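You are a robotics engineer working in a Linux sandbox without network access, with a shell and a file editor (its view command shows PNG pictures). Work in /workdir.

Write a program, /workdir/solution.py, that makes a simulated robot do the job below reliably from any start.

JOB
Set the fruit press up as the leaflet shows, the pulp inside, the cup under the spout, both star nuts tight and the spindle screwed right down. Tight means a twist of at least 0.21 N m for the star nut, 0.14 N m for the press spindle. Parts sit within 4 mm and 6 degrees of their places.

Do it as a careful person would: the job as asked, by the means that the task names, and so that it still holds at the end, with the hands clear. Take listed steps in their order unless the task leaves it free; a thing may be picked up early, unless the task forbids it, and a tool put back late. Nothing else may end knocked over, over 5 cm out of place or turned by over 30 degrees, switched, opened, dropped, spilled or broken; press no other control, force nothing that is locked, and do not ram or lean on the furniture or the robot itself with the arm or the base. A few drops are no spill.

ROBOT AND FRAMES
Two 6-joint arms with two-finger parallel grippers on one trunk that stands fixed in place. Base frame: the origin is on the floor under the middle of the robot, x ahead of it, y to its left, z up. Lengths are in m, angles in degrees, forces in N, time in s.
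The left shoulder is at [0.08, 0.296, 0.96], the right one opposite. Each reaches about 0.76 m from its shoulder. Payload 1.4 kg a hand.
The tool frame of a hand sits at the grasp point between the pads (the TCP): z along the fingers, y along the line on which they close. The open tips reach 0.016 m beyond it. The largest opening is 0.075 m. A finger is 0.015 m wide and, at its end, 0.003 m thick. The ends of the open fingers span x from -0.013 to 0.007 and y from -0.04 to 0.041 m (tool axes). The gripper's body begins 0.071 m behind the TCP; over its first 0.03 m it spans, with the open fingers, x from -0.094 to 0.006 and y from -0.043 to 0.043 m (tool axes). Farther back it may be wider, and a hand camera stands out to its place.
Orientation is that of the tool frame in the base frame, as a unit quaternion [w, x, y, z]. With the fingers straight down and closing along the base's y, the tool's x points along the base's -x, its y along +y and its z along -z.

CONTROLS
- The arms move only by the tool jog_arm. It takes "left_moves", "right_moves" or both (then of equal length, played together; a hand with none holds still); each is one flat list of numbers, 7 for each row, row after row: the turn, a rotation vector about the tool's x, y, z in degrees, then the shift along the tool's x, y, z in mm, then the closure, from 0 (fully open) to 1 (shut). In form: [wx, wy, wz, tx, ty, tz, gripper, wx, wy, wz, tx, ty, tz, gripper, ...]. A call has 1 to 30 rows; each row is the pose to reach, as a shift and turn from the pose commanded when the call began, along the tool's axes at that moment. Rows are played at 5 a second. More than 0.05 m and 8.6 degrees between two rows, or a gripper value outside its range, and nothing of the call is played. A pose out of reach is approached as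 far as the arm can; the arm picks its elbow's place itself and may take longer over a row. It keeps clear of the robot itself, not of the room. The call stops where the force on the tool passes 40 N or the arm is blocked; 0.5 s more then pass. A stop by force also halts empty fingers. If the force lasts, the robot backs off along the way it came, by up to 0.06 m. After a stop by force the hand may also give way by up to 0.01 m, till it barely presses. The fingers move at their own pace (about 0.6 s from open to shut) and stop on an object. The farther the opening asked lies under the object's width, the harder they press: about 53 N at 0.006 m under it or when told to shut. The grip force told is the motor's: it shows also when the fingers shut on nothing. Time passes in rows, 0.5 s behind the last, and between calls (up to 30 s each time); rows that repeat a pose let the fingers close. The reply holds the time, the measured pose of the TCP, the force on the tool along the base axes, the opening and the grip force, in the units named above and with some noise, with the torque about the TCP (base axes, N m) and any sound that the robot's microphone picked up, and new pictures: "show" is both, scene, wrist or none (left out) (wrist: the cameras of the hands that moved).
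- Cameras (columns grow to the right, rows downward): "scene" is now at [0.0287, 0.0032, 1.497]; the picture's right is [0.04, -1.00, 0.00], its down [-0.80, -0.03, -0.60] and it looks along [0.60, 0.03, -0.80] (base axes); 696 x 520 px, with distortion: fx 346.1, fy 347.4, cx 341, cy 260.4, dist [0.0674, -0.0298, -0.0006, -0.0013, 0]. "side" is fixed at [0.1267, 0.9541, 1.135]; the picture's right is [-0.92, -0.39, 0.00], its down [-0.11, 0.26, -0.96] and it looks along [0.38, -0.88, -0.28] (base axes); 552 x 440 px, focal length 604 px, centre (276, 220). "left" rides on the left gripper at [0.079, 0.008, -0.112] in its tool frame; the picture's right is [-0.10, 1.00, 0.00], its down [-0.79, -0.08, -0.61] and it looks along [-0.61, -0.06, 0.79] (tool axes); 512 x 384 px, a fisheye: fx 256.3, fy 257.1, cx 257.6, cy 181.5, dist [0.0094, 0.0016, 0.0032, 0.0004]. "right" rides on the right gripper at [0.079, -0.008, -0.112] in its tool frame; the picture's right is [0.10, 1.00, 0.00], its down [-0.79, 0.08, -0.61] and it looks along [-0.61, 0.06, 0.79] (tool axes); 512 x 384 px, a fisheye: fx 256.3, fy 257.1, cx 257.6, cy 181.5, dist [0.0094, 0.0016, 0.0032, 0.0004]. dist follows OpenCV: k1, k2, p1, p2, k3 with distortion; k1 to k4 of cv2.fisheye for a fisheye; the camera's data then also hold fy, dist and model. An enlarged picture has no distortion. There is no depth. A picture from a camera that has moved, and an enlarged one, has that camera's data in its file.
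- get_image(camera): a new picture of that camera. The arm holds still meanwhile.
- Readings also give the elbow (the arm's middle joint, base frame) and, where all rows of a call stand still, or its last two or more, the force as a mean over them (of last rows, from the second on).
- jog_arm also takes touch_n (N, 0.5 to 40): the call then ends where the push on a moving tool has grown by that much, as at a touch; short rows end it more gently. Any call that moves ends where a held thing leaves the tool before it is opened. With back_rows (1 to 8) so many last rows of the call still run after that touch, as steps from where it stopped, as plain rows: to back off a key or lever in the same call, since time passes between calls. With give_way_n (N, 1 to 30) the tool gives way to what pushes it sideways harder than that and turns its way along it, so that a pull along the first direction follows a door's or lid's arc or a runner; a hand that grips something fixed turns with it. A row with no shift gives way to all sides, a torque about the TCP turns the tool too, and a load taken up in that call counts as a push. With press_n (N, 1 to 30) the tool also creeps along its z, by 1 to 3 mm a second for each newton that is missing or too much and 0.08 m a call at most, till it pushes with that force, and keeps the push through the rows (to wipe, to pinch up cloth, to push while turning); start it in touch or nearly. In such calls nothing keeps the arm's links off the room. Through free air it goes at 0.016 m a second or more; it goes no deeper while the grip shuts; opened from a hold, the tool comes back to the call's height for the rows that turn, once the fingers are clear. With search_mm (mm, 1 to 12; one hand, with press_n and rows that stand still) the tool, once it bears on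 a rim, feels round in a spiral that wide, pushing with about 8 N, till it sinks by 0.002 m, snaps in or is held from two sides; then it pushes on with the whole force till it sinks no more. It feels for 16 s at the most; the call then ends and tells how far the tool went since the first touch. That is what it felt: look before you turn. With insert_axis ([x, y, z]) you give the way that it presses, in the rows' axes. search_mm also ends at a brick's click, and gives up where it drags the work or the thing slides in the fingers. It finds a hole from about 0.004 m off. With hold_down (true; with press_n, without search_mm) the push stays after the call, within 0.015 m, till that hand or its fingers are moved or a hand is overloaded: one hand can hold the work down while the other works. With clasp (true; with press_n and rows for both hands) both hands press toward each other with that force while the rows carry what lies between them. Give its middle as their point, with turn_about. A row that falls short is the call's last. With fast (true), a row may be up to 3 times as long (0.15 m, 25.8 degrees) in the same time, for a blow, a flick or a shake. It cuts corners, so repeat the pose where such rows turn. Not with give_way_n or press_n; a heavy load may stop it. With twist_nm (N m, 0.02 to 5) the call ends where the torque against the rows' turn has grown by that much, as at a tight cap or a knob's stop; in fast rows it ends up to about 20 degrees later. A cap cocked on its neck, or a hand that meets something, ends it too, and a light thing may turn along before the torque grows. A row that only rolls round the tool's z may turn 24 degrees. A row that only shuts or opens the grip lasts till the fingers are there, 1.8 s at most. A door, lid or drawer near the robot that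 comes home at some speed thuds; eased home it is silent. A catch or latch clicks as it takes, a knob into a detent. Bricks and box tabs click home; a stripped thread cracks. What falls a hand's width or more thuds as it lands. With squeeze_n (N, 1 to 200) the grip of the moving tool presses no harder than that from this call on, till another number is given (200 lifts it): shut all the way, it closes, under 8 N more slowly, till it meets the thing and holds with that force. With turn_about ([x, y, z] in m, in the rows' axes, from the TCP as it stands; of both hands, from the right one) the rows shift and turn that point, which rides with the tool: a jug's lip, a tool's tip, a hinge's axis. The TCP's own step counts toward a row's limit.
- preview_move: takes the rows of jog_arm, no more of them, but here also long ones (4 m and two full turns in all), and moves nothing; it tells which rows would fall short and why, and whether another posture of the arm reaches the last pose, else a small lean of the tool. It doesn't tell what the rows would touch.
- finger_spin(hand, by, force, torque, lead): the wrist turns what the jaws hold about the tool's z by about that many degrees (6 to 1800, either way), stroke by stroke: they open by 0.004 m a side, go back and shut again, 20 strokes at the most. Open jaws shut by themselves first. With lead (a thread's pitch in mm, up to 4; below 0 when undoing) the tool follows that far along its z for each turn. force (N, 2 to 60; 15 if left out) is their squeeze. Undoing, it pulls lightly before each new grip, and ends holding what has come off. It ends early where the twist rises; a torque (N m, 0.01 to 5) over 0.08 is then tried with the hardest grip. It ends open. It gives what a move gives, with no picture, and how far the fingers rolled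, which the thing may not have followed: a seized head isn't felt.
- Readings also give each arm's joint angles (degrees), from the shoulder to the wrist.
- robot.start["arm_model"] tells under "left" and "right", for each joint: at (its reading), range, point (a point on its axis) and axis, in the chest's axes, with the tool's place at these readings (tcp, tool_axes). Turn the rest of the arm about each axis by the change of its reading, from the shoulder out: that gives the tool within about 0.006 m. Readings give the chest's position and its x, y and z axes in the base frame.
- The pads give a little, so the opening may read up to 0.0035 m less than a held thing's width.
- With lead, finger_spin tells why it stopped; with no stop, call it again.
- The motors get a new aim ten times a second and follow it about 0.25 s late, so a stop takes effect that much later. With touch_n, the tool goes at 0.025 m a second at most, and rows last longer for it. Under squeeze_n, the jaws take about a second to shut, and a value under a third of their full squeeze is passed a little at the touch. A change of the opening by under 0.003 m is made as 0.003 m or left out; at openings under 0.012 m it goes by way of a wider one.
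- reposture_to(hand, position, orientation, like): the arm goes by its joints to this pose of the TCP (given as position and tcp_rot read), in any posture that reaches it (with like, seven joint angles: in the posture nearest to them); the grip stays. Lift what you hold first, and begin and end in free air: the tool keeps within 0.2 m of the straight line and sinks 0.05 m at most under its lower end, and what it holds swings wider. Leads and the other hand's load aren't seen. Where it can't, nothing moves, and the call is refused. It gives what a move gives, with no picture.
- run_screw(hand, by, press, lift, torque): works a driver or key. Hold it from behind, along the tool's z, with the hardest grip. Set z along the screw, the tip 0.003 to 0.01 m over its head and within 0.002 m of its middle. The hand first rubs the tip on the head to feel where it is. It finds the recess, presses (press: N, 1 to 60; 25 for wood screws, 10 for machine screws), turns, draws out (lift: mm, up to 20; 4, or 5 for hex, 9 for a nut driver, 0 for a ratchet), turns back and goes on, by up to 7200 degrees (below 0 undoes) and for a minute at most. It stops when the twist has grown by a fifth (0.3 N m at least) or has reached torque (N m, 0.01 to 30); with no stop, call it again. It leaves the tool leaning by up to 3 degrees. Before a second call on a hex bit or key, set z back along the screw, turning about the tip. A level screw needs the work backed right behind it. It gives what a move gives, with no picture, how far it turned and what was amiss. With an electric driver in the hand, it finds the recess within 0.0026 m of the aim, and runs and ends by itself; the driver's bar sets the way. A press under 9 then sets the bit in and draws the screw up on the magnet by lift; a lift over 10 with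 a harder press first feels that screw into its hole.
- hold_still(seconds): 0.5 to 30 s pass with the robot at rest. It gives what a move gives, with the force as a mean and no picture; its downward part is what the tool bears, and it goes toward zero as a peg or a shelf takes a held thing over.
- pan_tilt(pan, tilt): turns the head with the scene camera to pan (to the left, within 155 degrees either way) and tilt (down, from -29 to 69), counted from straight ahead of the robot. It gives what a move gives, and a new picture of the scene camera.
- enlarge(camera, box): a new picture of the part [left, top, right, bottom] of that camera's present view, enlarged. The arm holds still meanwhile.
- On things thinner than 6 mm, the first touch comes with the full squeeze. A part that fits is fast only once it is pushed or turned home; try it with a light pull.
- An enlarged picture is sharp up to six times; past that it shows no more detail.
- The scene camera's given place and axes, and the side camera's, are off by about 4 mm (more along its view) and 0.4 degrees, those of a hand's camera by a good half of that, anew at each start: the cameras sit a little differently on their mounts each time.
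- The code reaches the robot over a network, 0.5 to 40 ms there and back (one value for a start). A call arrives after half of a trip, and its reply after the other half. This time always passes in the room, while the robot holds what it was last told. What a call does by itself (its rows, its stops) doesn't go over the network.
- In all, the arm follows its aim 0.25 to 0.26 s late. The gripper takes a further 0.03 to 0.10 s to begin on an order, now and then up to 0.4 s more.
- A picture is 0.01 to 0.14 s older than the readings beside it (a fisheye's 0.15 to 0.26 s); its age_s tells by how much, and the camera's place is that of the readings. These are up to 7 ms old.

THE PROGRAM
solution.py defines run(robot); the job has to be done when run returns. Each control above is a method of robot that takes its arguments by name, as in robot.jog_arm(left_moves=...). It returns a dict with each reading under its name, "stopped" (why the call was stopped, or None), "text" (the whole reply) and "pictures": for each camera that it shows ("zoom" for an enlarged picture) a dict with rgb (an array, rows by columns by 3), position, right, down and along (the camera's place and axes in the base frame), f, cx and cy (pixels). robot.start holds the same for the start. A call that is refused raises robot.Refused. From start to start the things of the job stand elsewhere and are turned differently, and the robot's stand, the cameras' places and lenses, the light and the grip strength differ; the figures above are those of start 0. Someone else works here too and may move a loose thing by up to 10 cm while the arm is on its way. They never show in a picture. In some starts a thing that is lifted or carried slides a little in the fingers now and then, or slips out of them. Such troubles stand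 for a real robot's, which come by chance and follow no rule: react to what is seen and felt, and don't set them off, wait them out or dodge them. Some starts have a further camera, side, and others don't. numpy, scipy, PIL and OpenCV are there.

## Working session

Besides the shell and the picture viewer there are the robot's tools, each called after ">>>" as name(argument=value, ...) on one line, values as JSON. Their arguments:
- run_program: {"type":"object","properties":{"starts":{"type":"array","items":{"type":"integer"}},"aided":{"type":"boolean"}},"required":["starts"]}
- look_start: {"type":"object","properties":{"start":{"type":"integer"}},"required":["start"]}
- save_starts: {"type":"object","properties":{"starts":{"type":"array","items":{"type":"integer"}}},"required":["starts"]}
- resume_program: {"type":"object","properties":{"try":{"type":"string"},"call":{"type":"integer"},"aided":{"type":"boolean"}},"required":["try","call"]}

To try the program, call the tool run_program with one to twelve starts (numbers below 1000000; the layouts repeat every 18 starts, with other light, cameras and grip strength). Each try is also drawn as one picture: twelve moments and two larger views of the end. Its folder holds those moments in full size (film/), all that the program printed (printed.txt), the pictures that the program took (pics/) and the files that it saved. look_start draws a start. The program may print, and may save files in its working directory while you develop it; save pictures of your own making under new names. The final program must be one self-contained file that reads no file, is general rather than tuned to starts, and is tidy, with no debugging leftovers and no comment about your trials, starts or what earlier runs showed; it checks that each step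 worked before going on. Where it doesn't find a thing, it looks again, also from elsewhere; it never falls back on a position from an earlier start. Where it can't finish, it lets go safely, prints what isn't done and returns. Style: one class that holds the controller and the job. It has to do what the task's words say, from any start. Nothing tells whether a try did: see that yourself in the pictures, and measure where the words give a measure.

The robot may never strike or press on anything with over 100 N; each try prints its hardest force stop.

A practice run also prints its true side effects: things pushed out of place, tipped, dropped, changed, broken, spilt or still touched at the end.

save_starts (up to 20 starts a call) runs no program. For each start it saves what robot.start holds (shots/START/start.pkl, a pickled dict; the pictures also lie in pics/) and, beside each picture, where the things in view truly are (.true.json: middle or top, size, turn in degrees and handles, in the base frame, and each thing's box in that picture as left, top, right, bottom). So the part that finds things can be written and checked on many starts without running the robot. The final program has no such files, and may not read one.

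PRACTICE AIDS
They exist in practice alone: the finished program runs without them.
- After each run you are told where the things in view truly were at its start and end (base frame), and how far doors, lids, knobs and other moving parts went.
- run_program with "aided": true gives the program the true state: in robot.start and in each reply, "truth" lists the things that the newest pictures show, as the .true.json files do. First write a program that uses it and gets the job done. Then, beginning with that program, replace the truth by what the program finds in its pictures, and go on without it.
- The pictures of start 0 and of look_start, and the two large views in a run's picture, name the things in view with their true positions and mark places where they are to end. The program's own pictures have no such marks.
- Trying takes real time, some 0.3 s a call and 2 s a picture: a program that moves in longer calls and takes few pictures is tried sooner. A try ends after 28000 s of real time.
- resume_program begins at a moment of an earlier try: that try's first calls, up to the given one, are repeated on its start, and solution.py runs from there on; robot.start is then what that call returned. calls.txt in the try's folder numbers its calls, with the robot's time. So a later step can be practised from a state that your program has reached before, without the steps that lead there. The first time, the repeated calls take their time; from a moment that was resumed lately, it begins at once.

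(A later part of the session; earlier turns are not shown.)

```bash
cd /workdir; cat src/c_parts.py src/d_pictures.py
```

```text
# ---------------------------------------------------------------- the parts (mm)

POST_Y, POST_SHOULDER, STUD_TOP = 86.4, 168.0, 197.0
RING_TOP, SLOT_RADIUS, WELL_FLOOR = 69.3, 50.7, 52.0
STAVE_WIDTH, STAVE_THICKNESS, STAVE_LENGTH = 24.0, 9.0, 90.0
RACK_POCKETS = [shift(x, y, 6) for y in (-26, 26) for x in (-72, -36, 0, 36, 72)]
RACK_TOP, BLOCK_TOP = 25.0, 48.0
SPINDLE_THREAD, SPINDLE_COLLAR, KNOB_BOTTOM, KNOB_TOP, KNOB_RADIUS = 41.7, 57.0, 70.0, 83.0, 26.0


def base_shape():
    foot = [(-74, -60), (-46, -104), (46, -104), (134, -34), (134, 34), (46, 104), (-46, 104), (-74, 60)]
    edges = [slab(foot, 0, 4.6, RED, 6, 6), circle(72, 64.7, ANY)[3:-2], circle(68, 64.7, LIGHT, (1, 0))[3:-2],
             circle(72, 47.3, LIGHT, (0, 1))[3:-2], outline(decagon(42.4), RING_TOP, LIGHT, -1, 2),
             outline(decagon(59.6), RING_TOP, LIGHT, 1, 2), outline(oblong(71.3, 74.3, -16, 16), 12.9, LIGHT, 1, 1)]
    edges += [outline(np.array(oblong(46, 55.5, -12.4, 12.4)) @ spun(2, 18 + 36 * k)[:2, :2].T, RING_TOP, LIGHT, -1, 2)
              for k in range(10)]
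    solids = [prism(foot, 0, 4.6), tube(72, 47.3, WELL_FLOOR), tube(72, 47.3, 64.7, 68), tube(59.6, 47.3, RING_TOP, 44),
              prism(oblong(60, 90, -10, 10), 47.3, 63), tube(24, 0, 47.3)]
    barrels = []
    for s in (1, -1):
        at, rail = (0, s * POST_Y), oblong(84, 124, s * 29 - 2, s * 29 + 2)
        edges += [circle(7, POST_SHOULDER, ANY, at=at)[::2], circle(3.3, STUD_TOP, ANY, at=at)[::2], outline(rail, 12.9, LIGHT, 1, 1)]
        barrels += [(*at, 7, 120, 160, ANY), (*at, 4, 176, 192, ANY)]
        solids += [tube(7, 0, POST_SHOULDER, 0, at), tube(4, 0, STUD_TOP, 0, at), tube(11, 0, 20, 0, at), prism(rail, 0, 12.9)]
    rim = np.vstack([np.linspace(a, b, 5)[:-1] for a, b, _ in sides(foot, 3)])
    return shape(edges, barrels, solids, [(RED, around(64, 62), rim * [0.92, 0.92, 1])], [rim * [1.09, 1.09, 1]], 360, 220)


def stave_shape():
    section = oblong(-STAVE_WIDTH / 2, STAVE_WIDTH / 2, -STAVE_THICKNESS / 2, STAVE_THICKNESS / 2)
    edges = slab(section, 0, STAVE_LENGTH, WOOD, 2.5, 2.5)
    ends = np.abs(edges[:, 5]) < 0.5
    edges[ends, :3] -= 0.9 * MM * edges[ends, 10:13]
    return shape([edges, outline(oblong(-11, 11, -3.6, 3.6), STAVE_LENGTH, ANY, trim=1)], [], [prism(section, 0, STAVE_LENGTH)],
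                 [(WOOD, points([0, -8, 8], [0], [45, 8, 26, 64, 82]))],
                 [points([-19, 19], [0], [15, 45, 75]), points([0], [0], [-8, 98])], 180, 92)


def rack_shape(filled):
    """The rack with a stave in each of the pockets listed."""
    body, stave = oblong(-96.2, 96.2, -46, 46), stave_shape()
    edges, solids = [slab(body, 0, RACK_TOP, BROWN, 3, 5)], [prism(body, 0, RACK_TOP)]
    inside = [(BROWN, points([-90, 90], [0, -38, 38], [20]), points([-54, -18, 18, 54], [-40, 40], [20]))]
    for k in filled:
        x, y, z = RACK_POCKETS[k][:3, 3] / MM
        edges.append(stave["edges"][(stave["edges"][:, 2] > 0.08) | (stave["edges"][:, 2] > 0.02) & (np.arange(len(stave["edges"])) % 3 == 0)] + np.r_[RACK_POCKETS[k][:3, 3], np.zeros(13)])
        solids.append(prism(oblong(x - 12, x + 12, y - 4.5, y + 4.5), z, z + STAVE_LENGTH))
        inside.append((WOOD, points([x], [y], [55, 88])))
    return shape(edges, [], solids, inside, [points([-110, 110], [-30, 0, 30], [12]), points([-70, 0, 70], [-58, 58], [12])], 360, 150)


def spindle_shape():
    middle, neck = (KNOB_BOTTOM + KNOB_TOP) / 2, SPINDLE_COLLAR + 5
    star = around(1, 0, n=48)[:, :2] * (24.2 + 3.7 * np.abs(np.sin(np.arange(48) * math.pi / 6)) ** 3)[:, None]
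    knob = [edge_rows([(a + b) / 2], unit(b - a), unit(-n - cap), DARK, (n, cap))
            for z, cap in ((KNOB_BOTTOM + 0.7, -UP), (KNOB_TOP - 0.7, UP)) for a, b, n in sides(star, z)]
    knob += [edge_rows([(a + b) / 2], unit(b - a), -n, ANY) for a, b, n in sides(star * 0.955, KNOB_TOP)]
    return shape([*knob, circle(2.5, 0, ANY, cap=-1)[::3], circle(10, SPINDLE_COLLAR, ANY, cap=-1), circle(10, neck, ANY)],
                 [(0, 0, 4.9, 4, SPINDLE_THREAD, ANY), (0, 0, 9, neck + 1, KNOB_BOTTOM - 1, DARK)],
                 [tube(4.9, 0, SPINDLE_COLLAR), tube(9.3, SPINDLE_COLLAR, KNOB_BOTTOM), tube(KNOB_RADIUS, KNOB_BOTTOM, KNOB_TOP - 1)],
                 [(DARK, points([0], [0], [middle]), around(20, KNOB_BOTTOM + 3), around(20, KNOB_TOP - 3)),
                  (GREY, points([0], [0], [6, 16, 26, 36, 46]))],
                 [points([0], [-34, 34], [middle]), points([0], [-26, 26], [KNOB_BOTTOM - 14, KNOB_TOP + 12])], 0, 88, 0.7, (0, 15, 30))


def beam_shape():
    bar = oblong(-102, 102, -15, 15)
    edges = [slab(bar, 0, 16, RED, 5), circle(12, 24, WOOD), circle(6.1, 24, WOOD, (1, 0))]
    edges += [circle(4.4, 16, LIGHT, (1, 0), (s * POST_Y, 0)) for s in (1, -1)]
    return shape(edges, [], [prism(bar, 0, 16), tube(12, 0, 24)],
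                 [(RED, points([-30, 30, -60, 60, -96, 96], [-10, 10], [14])), (WOOD, around(9, 24, n=4))],
                 [points([-80, -30, 30, 80], [-26, 26], [8]), points([-113, 113], [-8, 8], [8])], 180, 106)


def block_shape():
    body = oblong(-28, 28, -28, 28)
    return shape([slab(body, 0, BLOCK_TOP, BROWN), circle(6.4, BLOCK_TOP, LIGHT, (1, 0))], [], [prism(body, 0, BLOCK_TOP)],
                 [(BROWN, points([-22, 22], [-22, 22], [BLOCK_TOP - 3, 4]), around(14, BLOCK_TOP, n=4))], [around(48, 26)], 90, 68)


SHAPES = {
    "base": base_shape(), "stave": stave_shape(), "spindle": spindle_shape(), "beam": beam_shape(), "block": block_shape(),
    "rack": rack_shape([]),
    "strainer": shape([circle(40.9, 18, ANY), circle(37.8, 18, ANY), circle(41.4, 0, ANY, cap=-1), circle(32, 4, ANY)], [],
                      [tube(41.5, 0, 18, 37.5), tube(41.5, 0, 4)],
                      [(GREY, around(12, 4, n=6), around(26, 5), around(37, 12))], [around(53, 9)], 0, 46),
    "parcel": shape([circle(26.5, 53, ANY, cap=1), circle(25.5, 0, ANY, cap=-1)], [(0, 0, 29.3, 14, 44, ANY)], [tube(29.5, 0, 54)],
                    [(WOOD, points([0], [0], [54, 42]), around(23, 52), around(23, 4))], [around(50, 27)], 0, 62, 3.0),
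    "hoop": shape([circle(62.5, 16, ANY), circle(47, 16, ANY), circle(62.5, 0, GREY, cap=-1), circle(47, 12.5, ANY)], [],
                  [tube(62.5, 0, 16, 58.5), tube(62.5, 12.5, 16, 47)],
                  [(GREY, around(52, 16, n=18), around(59, 16, n=18))], [around(25, 8), around(74, 8)], 0, 66),
    "plate": shape([circle(44.5, 13, WOOD, cap=1), circle(44.5, 0, WOOD, cap=-1), circle(12.8, 34, ANY), circle(8.7, 34, ANY),
                    circle(12.8, 13, DARK, cap=-1)], [(0, 0, 12.8, 15, 32, DARK)], [tube(44.5, 0, 13), tube(12.8, 0, 34)],
                   [(WOOD, around(39, 12, n=16)), (DARK, around(6, 30, n=6))], [around(55, 6)], 0, 48),
    "cup": shape([circle(26, 38.6, ANY, cap=1), circle(23, 38.9, ANY), circle(25.7, 0.5, ANY, cap=-1), circle(23, 3, ANY)],
                 [(0, 0, 26, 4, 35, ANY)], [tube(26, 0, 39.4, 23), tube(26, 0, 3)],
                 [(GREY, points([0], [0], [40]), around(9, 40, n=6), around(18, 40))], [around(44, 20)], 0, 48),
    "nut": shape([circle(14.4, 15.4, ANY), circle(14.4, 15.4, DARK, cap=1), circle(12.3, 15.4, ANY), circle(14.3, 5.4, DARK, cap=-1),
                  circle(9.7, 0, DARK, cap=-1)], [(0, 0, 14.4, 6.5, 14.5, DARK)], [tube(14.4, 5.4, 15.4), tube(9.7, 0, 15.4)],
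                 [(DARK, points([0], [0], [10]), around(11.5, 10, n=12))], [around(24, 9), around(31, 9)], 0, 23, 0.35),
}


def kind_of(name):
    return name.rstrip("0123456789")


def lying_spindle():
    """The spindle's frame when it rests on its tip and, at the origin, on its knob's rim; the tip is toward x."""
    slope = math.degrees(math.atan2(KNOB_RADIUS - 4.9, KNOB_BOTTOM - 3))
    return spun(1, slope - 90) @ shift(KNOB_RADIUS, 0, -KNOB_BOTTOM)


# ---------------------------------------------------------------- how the parts are held and where they go

PAD = np.array([-2.0, 0.0, 10.0])


def grips(point, yaws, tilts, width, opening, cost=0.0):
    """Ways to hold a thing with the pads' ends at a point of it: the tool's frame in the thing's, and the jaws' widths."""
    return [{"pose": hand_frame(np.array(point) * MM, yaw, tilt) @ shift(*-PAD), "width": width, "opening": opening,
             "cost": cost + (tilt / 100) ** 2} for yaw in yaws for tilt in tilts]


def wall_grips(radius, z, tilts, width, opening, cost=0.0):
    return [g for s in (1, -1) for g in grips((0, s * radius, z), [0], tilts, width, opening, cost)]


TILTS = range(-24, 73, 6)
GRIPS = {
    "strainer": wall_grips(38, 15, TILTS, 7.5, 20),
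    "parcel": grips((0, 0, 34), [0], TILTS, 59, 75),
    "stave": (grips((0, 0, 72), [0], TILTS, 9, 19) + grips((0, 0, 79), [0], TILTS, 9, 17, 0.3)
              + grips((0, 0, 76), [90], TILTS, 24, 30, 0.3) + grips((0, 0, 86), [90], TILTS, 24, 30, 0.7)),
    "hoop": wall_grips(54.7, 13, TILTS, 15.5, 28),
    "plate": grips((0, 0, 24), [0], TILTS, 25.5, 40),
    "beam": (grips((0, 0, 10.5), [0], TILTS, 30, 46) + [g for x in (25, -25) for g in grips((x, 0, 10.5), [0], TILTS, 30, 46, 0.3)]
             + grips((0, 0, 26), [60, 90, 120], TILTS, 24, 38, 1.5)),
    "nut": grips((0, 0, 12.5), [0], TILTS, 29, 45),
    "spindle": (grips((0, 0, 75), [0], range(-24, 127, 6), 52, 68)
                + [dict(g, pose=g["pose"] @ spun(2, a), cost=1.2) for g in grips((-17, 0, 76.5), [0], [90], 13, 28) for a in (90, -90)]),
    "cup": grips((0, 0, 28), [0], TILTS, 52, 66) + wall_grips(24.5, 33, TILTS, 3, 15, 0.5),
}
SQUEEZE = {"parcel": 6, "cup": 15, "strainer": 25}
WEIGHT = {"beam": 1.5, "parcel": 1.2, "spindle": 0.8, "hoop": 0.8}


def seat(pose, entry, play, approaches, drops=(0,)):
    """A part's place on the base.

    entry is the height over it where the part meets its guide, and play the room that it has there. It comes by one
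    of the approaches, each a list of shifts from its place, and may be let go at one of the heights drops.
    """
    return {"pose": pose, "entry": entry, "play": play, "approaches": approaches, "drops": drops}


def from_above(height):
    return [[(0, 0, height)]]


SLOT_FLOOR, PULP_FLOOR, BUSH_TOP = WELL_FLOOR, WELL_FLOOR + 3, POST_SHOULDER + 24
SLOTS = [seat(spun(2, 36 * k - 72) @ shift(0, SLOT_RADIUS, SLOT_FLOOR), RING_TOP - SLOT_FLOOR, 0.6, [[(0, 28, 36), (0, 0, 27)], [(0, 0, 100)]], (0, 6, 11))
         for k in range(10)]
STUDS = [seat(shift(0, s * POST_Y, STUD_TOP - 6), 6, 0.7, from_above(25)) for s in (1, -1)]
SEATS = {
    "strainer": seat(shift(z=WELL_FLOOR), RING_TOP - WELL_FLOOR, 0.6, from_above(35), (0, 4, 7, 10)),
    "parcel": seat(shift(z=PULP_FLOOR), 15, 1.2, from_above(35)),
    "hoop": seat(shift(z=SLOT_FLOOR + STAVE_LENGTH - 12.5), 12.5, 0.7, from_above(30), (0, 4, 7)),
    "plate": seat(shift(z=PULP_FLOOR + 54), SLOT_FLOOR + STAVE_LENGTH + 3.5 - PULP_FLOOR - 54, 0.7, from_above(54), (0, 6)),
    "beam": seat(shift(z=POST_SHOULDER) @ spun(2, 90), STUD_TOP - POST_SHOULDER, 0.5, from_above(44), (0, 8)),
    "spindle": seat(shift(z=BUSH_TOP - SPINDLE_THREAD), SPINDLE_THREAD, 0.7, from_above(62), (0, 10)),
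    "cup": seat(shift(100.5, 0, 4.6), 0, 1.0, [[(28, 0, 30), (24, 0, 1.5)]]),
}
# The height at which a screwed part is right down, its pitch, and the twist that it is given (N m).
THREADS = {"nut": (POST_SHOULDER + 16, 1.25, 0.36), "spindle": (BUSH_TOP - SPINDLE_COLLAR, 2.0, 0.29)}


# ---------------------------------------------------------------- pictures
# A picture is the robot's dict with one more entry: "frame", the camera's calibrated place.

GRID = 0.004
INDEPENDENT_EDGES = 30


def camera_frame(pic):
    R = np.array([pic["right"], pic["down"], pic["along"]], float).T
    return frame(pic["position"], Rotation.from_matrix(R).as_matrix())


def pixels(pic, P):
    C = apply(inv(pic["frame"]), P)
    z = np.maximum(C[..., 2], 1e-3)
    x, y = C[..., 0] / z, C[..., 1] / z
    k = pic.get("dist")
    if k is not None and pic.get("model") == "fisheye":
        r = np.hypot(x, y) + 1e-9
        t = np.arctan(r)
        s = t * (1 + k[0] * t ** 2 + k[1] * t ** 4 + k[2] * t ** 6 + k[3] * t ** 8) / r
        x, y = x * s, y * s
    elif k is not None:
        q = np.minimum(x * x + y * y, 2.5)
        s = 1 + k[0] * q + k[1] * q * q + k[4] * q ** 3
        x, y = x * s + 2 * k[2] * x * y + k[3] * (q + 2 * x * x), y * s + k[2] * (q + 2 * y * y) + 2 * k[3] * x * y
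    return np.stack([pic["cx"] + pic["f"] * x, pic["cy"] + pic.get("fy", pic["f"]) * y], -1)


def in_picture(pic, U, margin=3):
    h, w = pic["rgb"].shape[:2]
    return (U[..., 0] > margin) & (U[..., 0] < w - margin) & (U[..., 1] > margin) & (U[..., 1] < h - margin)


def sample(image, U):
    U = U.astype(np.float32) - 0.5
    return cv2.remap(image, U[..., 0], U[..., 1], cv2.INTER_LINEAR, borderMode=cv2.BORDER_REPLICATE)


def smoothed(pic, sigma):
    if ("smooth", sigma) not in pic:
        pic["smooth", sigma] = cv2.GaussianBlur(pic["rgb"].astype(np.float32), (0, 0), sigma)
    return pic["smooth", sigma]


def colours(pic):
    """Each pixel's colour class, judged against the bare table around it (which is LIGHT)."""
    if "colours" not in pic:
        rgb = smoothed(pic, 0.7) + 4
        small = cv2.resize(rgb, None, fx=0.125, fy=0.125, interpolation=cv2.INTER_AREA)
        level = small.min(2)
        size = int(np.clip(0.018 * pic["f"] / (pic["frame"][2, 3] - 0.6), 11, 61)) | 1
        closed = cv2.morphologyEx(level, cv2.MORPH_CLOSE, np.ones((size, size), np.uint8))
        bare = (level > 0.6 * small.max(2)) & (level > 0.9 * closed) & (level > 0.4 * np.percentile(level, 90))
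        weight = bare.astype(np.float32)[..., None] + 1e-6
        sums = [cv2.GaussianBlur(a, (0, 0), size / 5) + 1e-3 * a.mean((0, 1)) for a in (small * weight, weight.repeat(3, 2))]
        r, g, b = cv2.split(rgb / cv2.resize(sums[0] / sums[1], rgb.shape[1::-1]))
        warm = r > 1.3 * b
        pic["colours"] = np.select([r > 1.9 * g, warm & (g > 1.32 * b), warm, np.maximum(r, b) < 0.47, (r < 0.86) | (b > 1.1 * r)],
                                   [RED, WOOD, BROWN, DARK, GREY], LIGHT).astype(np.uint8)
    return pic["colours"]


def colours_at(pic, P):
    """The colour classes at the points P; ANY outside the picture."""
    U = pixels(pic, P)
    seen = in_picture(pic, U, 1)
    U = np.where(seen[..., None], U, 0).astype(int)
    return np.where(seen, colours(pic)[U[..., 1], U[..., 0]], ANY)


def colour_match(pic, model, T, offsets=np.zeros((1, 3))):
    """How well the model's colours fit the picture at T, for each of the offsets: 1 at best."""
    hits = [LIKENESS[colour, colours_at(pic, apply(T, P) + offsets[:, None])] for colour, P in model["inside"]]
    spills = LIKENESS[model["inside"][0][0], colours_at(pic, apply(T, model["outside"]) + offsets[:, None])]
    return np.hstack(hits).mean(1) - 0.5 * spills.mean(1)


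def candidates(pic, model, rest, ground, others, count=5):
    """The frames where the model's colours fit best, for a thing that lies as rest does on one of the points ground."""
    colour, anchor = model["inside"][0][0], apply(rest, model["inside"][0][1][0])
    ground = ground[LIKENESS[colour, colours_at(pic, ground + anchor[2] * UP)] > 0.45]
    ground = ground[unblocked(ground + anchor[2] * UP, pic["frame"][:3, 3], others)]
    period = model["period"] if lean(rest) < 1 else 360
    found = []
    for yaw in np.arange(0, period, 6 if model["radius"] > 0.1 else 10) if period else [0]:
        T = spun(2, yaw) @ frame(-anchor * [1, 1, 0]) @ rest
        score = colour_match(pic, model, T, ground)
        found += [(score[i], frame(ground[i]) @ T) for i in np.argsort(-score)[:12 if period else 400] if score[i] > 0.4]
    best = []
    for score, T in sorted(found, key=lambda f: -f[0]):
        if len(best) < count and all(norm(T[:3, 3] - B[:3, 3]) > 0.012 or norm(T[:3, 0] - B[:3, 0]) > 0.3 for B in best):
            best.append(T)
    return best


def unblocked(P, eye, blockers):
    """Which of the points P are hidden from eye by none of the blockers (solids, frame, skin)."""
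    keep = np.ones(len(P), bool)
    for solids, B, skin in blockers:
        keep[keep] = ~hidden(solids, apply(inv(B), P[keep]), apply(inv(B), eye), skin)
    return keep


def seen_edges(pic, model, T, blockers=()):
    eye = apply(inv(T), pic["frame"][:3, 3])
    E = edges_from(model, eye)
    view = unit(eye - E[:, :3])
    E = E[((view * E[:, 10:13]).sum(1) * (view * E[:, 13:16]).sum(1) <= 0) & (np.abs((view * E[:, 3:6]).sum(1)) < 0.97)]
    E = E[in_picture(pic, pixels(pic, apply(T, E[:, :3])))]
    E = E[~hidden(model["solids"], E[:, :3] + 2 * MM * (E[:, 10:13] + E[:, 13:16]), eye)]
    return E[unblocked(apply(T, E[:, :3]), pic["frame"][:3, 3], blockers)]


def edge_geometry(pic, E, T):
    """Pixels, picture normals, and how far each edge moves along its normal for a nudge of T."""
    P = apply(T, E[:, :3])
    U = pixels(pic, P)
    G = np.stack([(pixels(pic, P + 1e-5 * e) - U) * 1e5 for e in np.eye(3)], -1)
    t = unit(np.einsum("nij,nj->ni", G, E[:, 3:6] @ T[:3, :3].T))
    n = np.c_[-t[:, 1], t[:, 0]]
    n *= np.where(np.einsum("ni,nij,nj->n", n, G, E[:, 6:9] @ T[:3, :3].T) < 0, -1.0, 1.0)[:, None]
    G = np.einsum("ni,nij->nj", n, G)
    return U, n, np.c_[G, np.cross(P - T[:3, 3], G)]


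def contrast(E, step, level):
    """How strongly each colour step (edge, place, colour) at this level of brightness speaks for its edge.

    Wood may be lit or in shade, so any step counts for it as far as it leads to a yellower colour.
    """
    tint = E[:, 9].astype(int)[:, None]
    yellowing = (level[..., 2] * step[..., 1] - level[..., 1] * step[..., 2]) / (level[..., 1] + level[..., 2] + 30) ** 2
    step = step / (level.max(2, keepdims=True) + 40)
    size = 0.58 * np.linalg.norm(step, axis=2)
    return np.select([tint == ANY, tint == WOOD], [size, np.minimum(size, 10 * yellowing)], (step * TINTS[tint]).sum(2))


def likely_frames(pic, model, prior, covariance, blockers, random, count):
    """Of many frames drawn around prior, those at which the model's edges meet the most contrast."""
    E = seen_edges(pic, model, prior, blockers)
    if len(E) < 12:
        return []
    E = E[::1 + len(E) // 160]
    n, P = edge_geometry(pic, E, prior)[1], apply(prior, E[:, :3])
    X = random.multivariate_normal(np.zeros(6), 1.5 * covariance, 900)
    moves = X[:, :3] + np.cross(X[:, 3:], (P - prior[:3, 3])[:, None])
    U = pixels(pic, P[:, None] + moves)
    width = float(np.clip(round(0.12 * np.einsum("ni,nsi->ns", n, U).std(1).mean()), 1, 6))
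    a, b = (sample(smoothed(pic, 0.7 * width), U + s * width * n[:, None]) for s in (1, -1))
    score = np.sqrt(contrast(E, a - b, (a + b) / 2).clip(0, 0.15)).mean(0)
    best = []
    for i in np.argsort(-score)[:100]:
        if len(best) < count and all(np.abs(U[:, i] - U[:, k]).mean() > 1.5 * width for k in best):
            best.append(i)
    return [nudged(prior, X[i]) for i in best]


def find_edges(pic, E, U, n, reach):
    """Offset of the likeliest edge within reach pixels along each normal, and its strength (0 where there is none)."""
    stride = 1.0 if reach < 9 else 2.0 if reach < 24 else 3.0
    s = np.arange(-math.ceil(reach / stride) - 2, math.ceil(reach / stride) + 3) * stride
    image, t = smoothed(pic, 0.7 * stride), np.c_[-n[:, 1], n[:, 0]]
    V = sum(sample(image, (U + t * w * stride)[:, None] + n[:, None] * s[None, :, None]) for w in (-1.5, 0, 1.5)) / 3
    g = contrast(E, V[:, 2:] - V[:, :-2], V[:, 1:-1])
    a, b, c, s = g[:, :-2], g[:, 1:-1], g[:, 2:], s[2:-2]
    merit = np.where((b >= a) & (b > c) & (b > 0.025), np.sqrt(b.clip(0, 0.35)) * np.exp(-0.8 * (s / reach) ** 2), 0)
    i, k = np.arange(len(E)), merit.argmax(1)
    a, b, c, found = a[i, k], b[i, k], c[i, k], merit[i, k] > 0
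    return np.where(found, s[k] + stride * 0.5 * (a - c) / np.minimum(a - 2 * b + c, -1e-9), 0), np.where(found, b, 0)


def fit_edges(pic, model, prior, covariance, blockers=(), start=None, reach=0.008):
    """Fits the model's edges to the picture, from start and searching reach metres wide at first.

    Gives the frame, the share of the edges that were met there, and the information that they hold on its nudge.
    """
    T = prior if start is None else start
    scale = pic["f"] / norm(T[:3, 3] - pic["frame"][:3, 3])
    finest = max(2.0, model["rough"] * scale)
    stiffness = np.linalg.inv(covariance)
    for step, width in enumerate([*np.geomspace(max(min(reach * scale, 45), finest), finest, 7), finest]):
        if step % 2 == 0:
            E = seen_edges(pic, model, T, blockers)
        if len(E) < 12:
            return prior, 0.0, np.zeros((6, 6))
        U, n, J = edge_geometry(pic, E, T)
        d, strength = find_edges(pic, E, U, n, width)
        x, pull = np.zeros(6), stiffness @ gap_to(prior, T)
        for _ in range(4):
            w = np.sqrt(strength.clip(0, 0.2) / 0.2) / (1 + ((d - J @ x) / (0.3 * width)) ** 2) / (0.5 * width) ** 2
            w *= min(1.0, INDEPENDENT_EDGES / len(E)) * (width / finest) ** 2
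            H = J.T @ (J * w[:, None])
            x = np.linalg.solve(H + stiffness, J.T @ (w * d) - pull)
        T = nudged(T, x)
    return T, float(np.mean((np.abs(d - J @ x) < 0.6 * finest) & (strength > 0))), H


def best_fit(pic, model, prior, covariance, blockers, random):
    """Fits the model from prior and, unless that meets nearly all its edges, from other likely frames."""
    width = math.sqrt(np.trace(covariance[:3, :3]))
    fits = [fit_edges(pic, model, prior, covariance, blockers, reach=min(0.015, 0.001 + width))]
    for start in likely_frames(pic, model, prior, covariance, blockers, random, 5) if fits[0][1] < 0.88 else ():
        fits.append(fit_edges(pic, model, prior, covariance, blockers, start, 0.001 + 0.25 * width))
    return max(fits, key=lambda f: f[1] - 0.004 * gap_to(prior, f[0]) @ np.linalg.solve(covariance, gap_to(prior, f[0])))


def patches_on(pic, height, classes, least):
    """A level grid of points, and the outlines (in grid steps) of the patches of these colours at least so wide on it."""
    X, Y = np.meshgrid(np.arange(0.16, 1.1, GRID), np.arange(-0.9, 0.9, GRID), indexing="ij")
    P = np.stack([X, Y, np.full(X.shape, height)], -1)
    size = round(least / GRID)
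    mask = cv2.morphologyEx(np.isin(colours_at(pic, P), classes).astype(np.uint8), cv2.MORPH_OPEN, np.ones((size, size), np.uint8))
    return P, cv2.findContours(mask, cv2.RETR_EXTERNAL, cv2.CHAIN_APPROX_SIMPLE)[0]


def table_top(pic, height):
    """A grid of points on the table: within the common outline of the large bare patches in the picture."""
    P, patches = patches_on(pic, height, [LIGHT], 0.036)
    large = [c for c in patches if cv2.contourArea(c) * GRID ** 2 > 0.06]
    inside = np.ones(P.shape[:2], np.uint8)
    if large:
        inside = cv2.dilate(cv2.fillConvexPoly(0 * inside, cv2.convexHull(np.vstack(large)), 1), np.ones((7, 7), np.uint8))
    return P[inside > 0]


def leaflet_shape(pic, base, blockers):
    """The standing leaflet as an obstacle: the room over the reddish drawings that show beyond the base."""
    P, patches = patches_on(pic, base[2, 3], [RED, BROWN], 0.008)
    spots = [P[c[:, 0, 1], c[:, 0, 0]] for c in patches if cv2.contourArea(c) * GRID ** 2 < 0.01]
    spots = [s for s in spots if s[:, 0].min() > base[0, 3] + 0.15 and np.abs(s[:, 1] - base[1, 3]).max() < 0.4
             and unblocked(s.mean(0)[None], pic["frame"][:3, 3], blockers)[0]]
    if len(spots) < 3:
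        return shape(radius=2000)
    grown = (np.vstack(spots)[:, None] + around(0.04, 0))[..., :2].reshape(-1, 2) / MM
    corners = cv2.boxPoints(cv2.minAreaRect(grown.astype(np.float32)))
    return shape(solids=[prism(sorted(corners, key=lambda c: heading(c - corners.mean(0))), 0, 300)], radius=2000)


def find_thing(pic, model, rests, ground, others, blockers):
    """Searches the picture for a thing that lies in one of the ways rests; gives (score, frame) for each likely place."""
    found = []
    for rest in rests:
        for guess in candidates(pic, model, rest, ground, others):
            T, share, _ = fit_edges(pic, model, guess, doubt((6, 6, 0.5), (0.3, 0.3, 6)), blockers, reach=0.006)
            found.append((share + colour_match(pic, model, T)[0], T))
    return found
```

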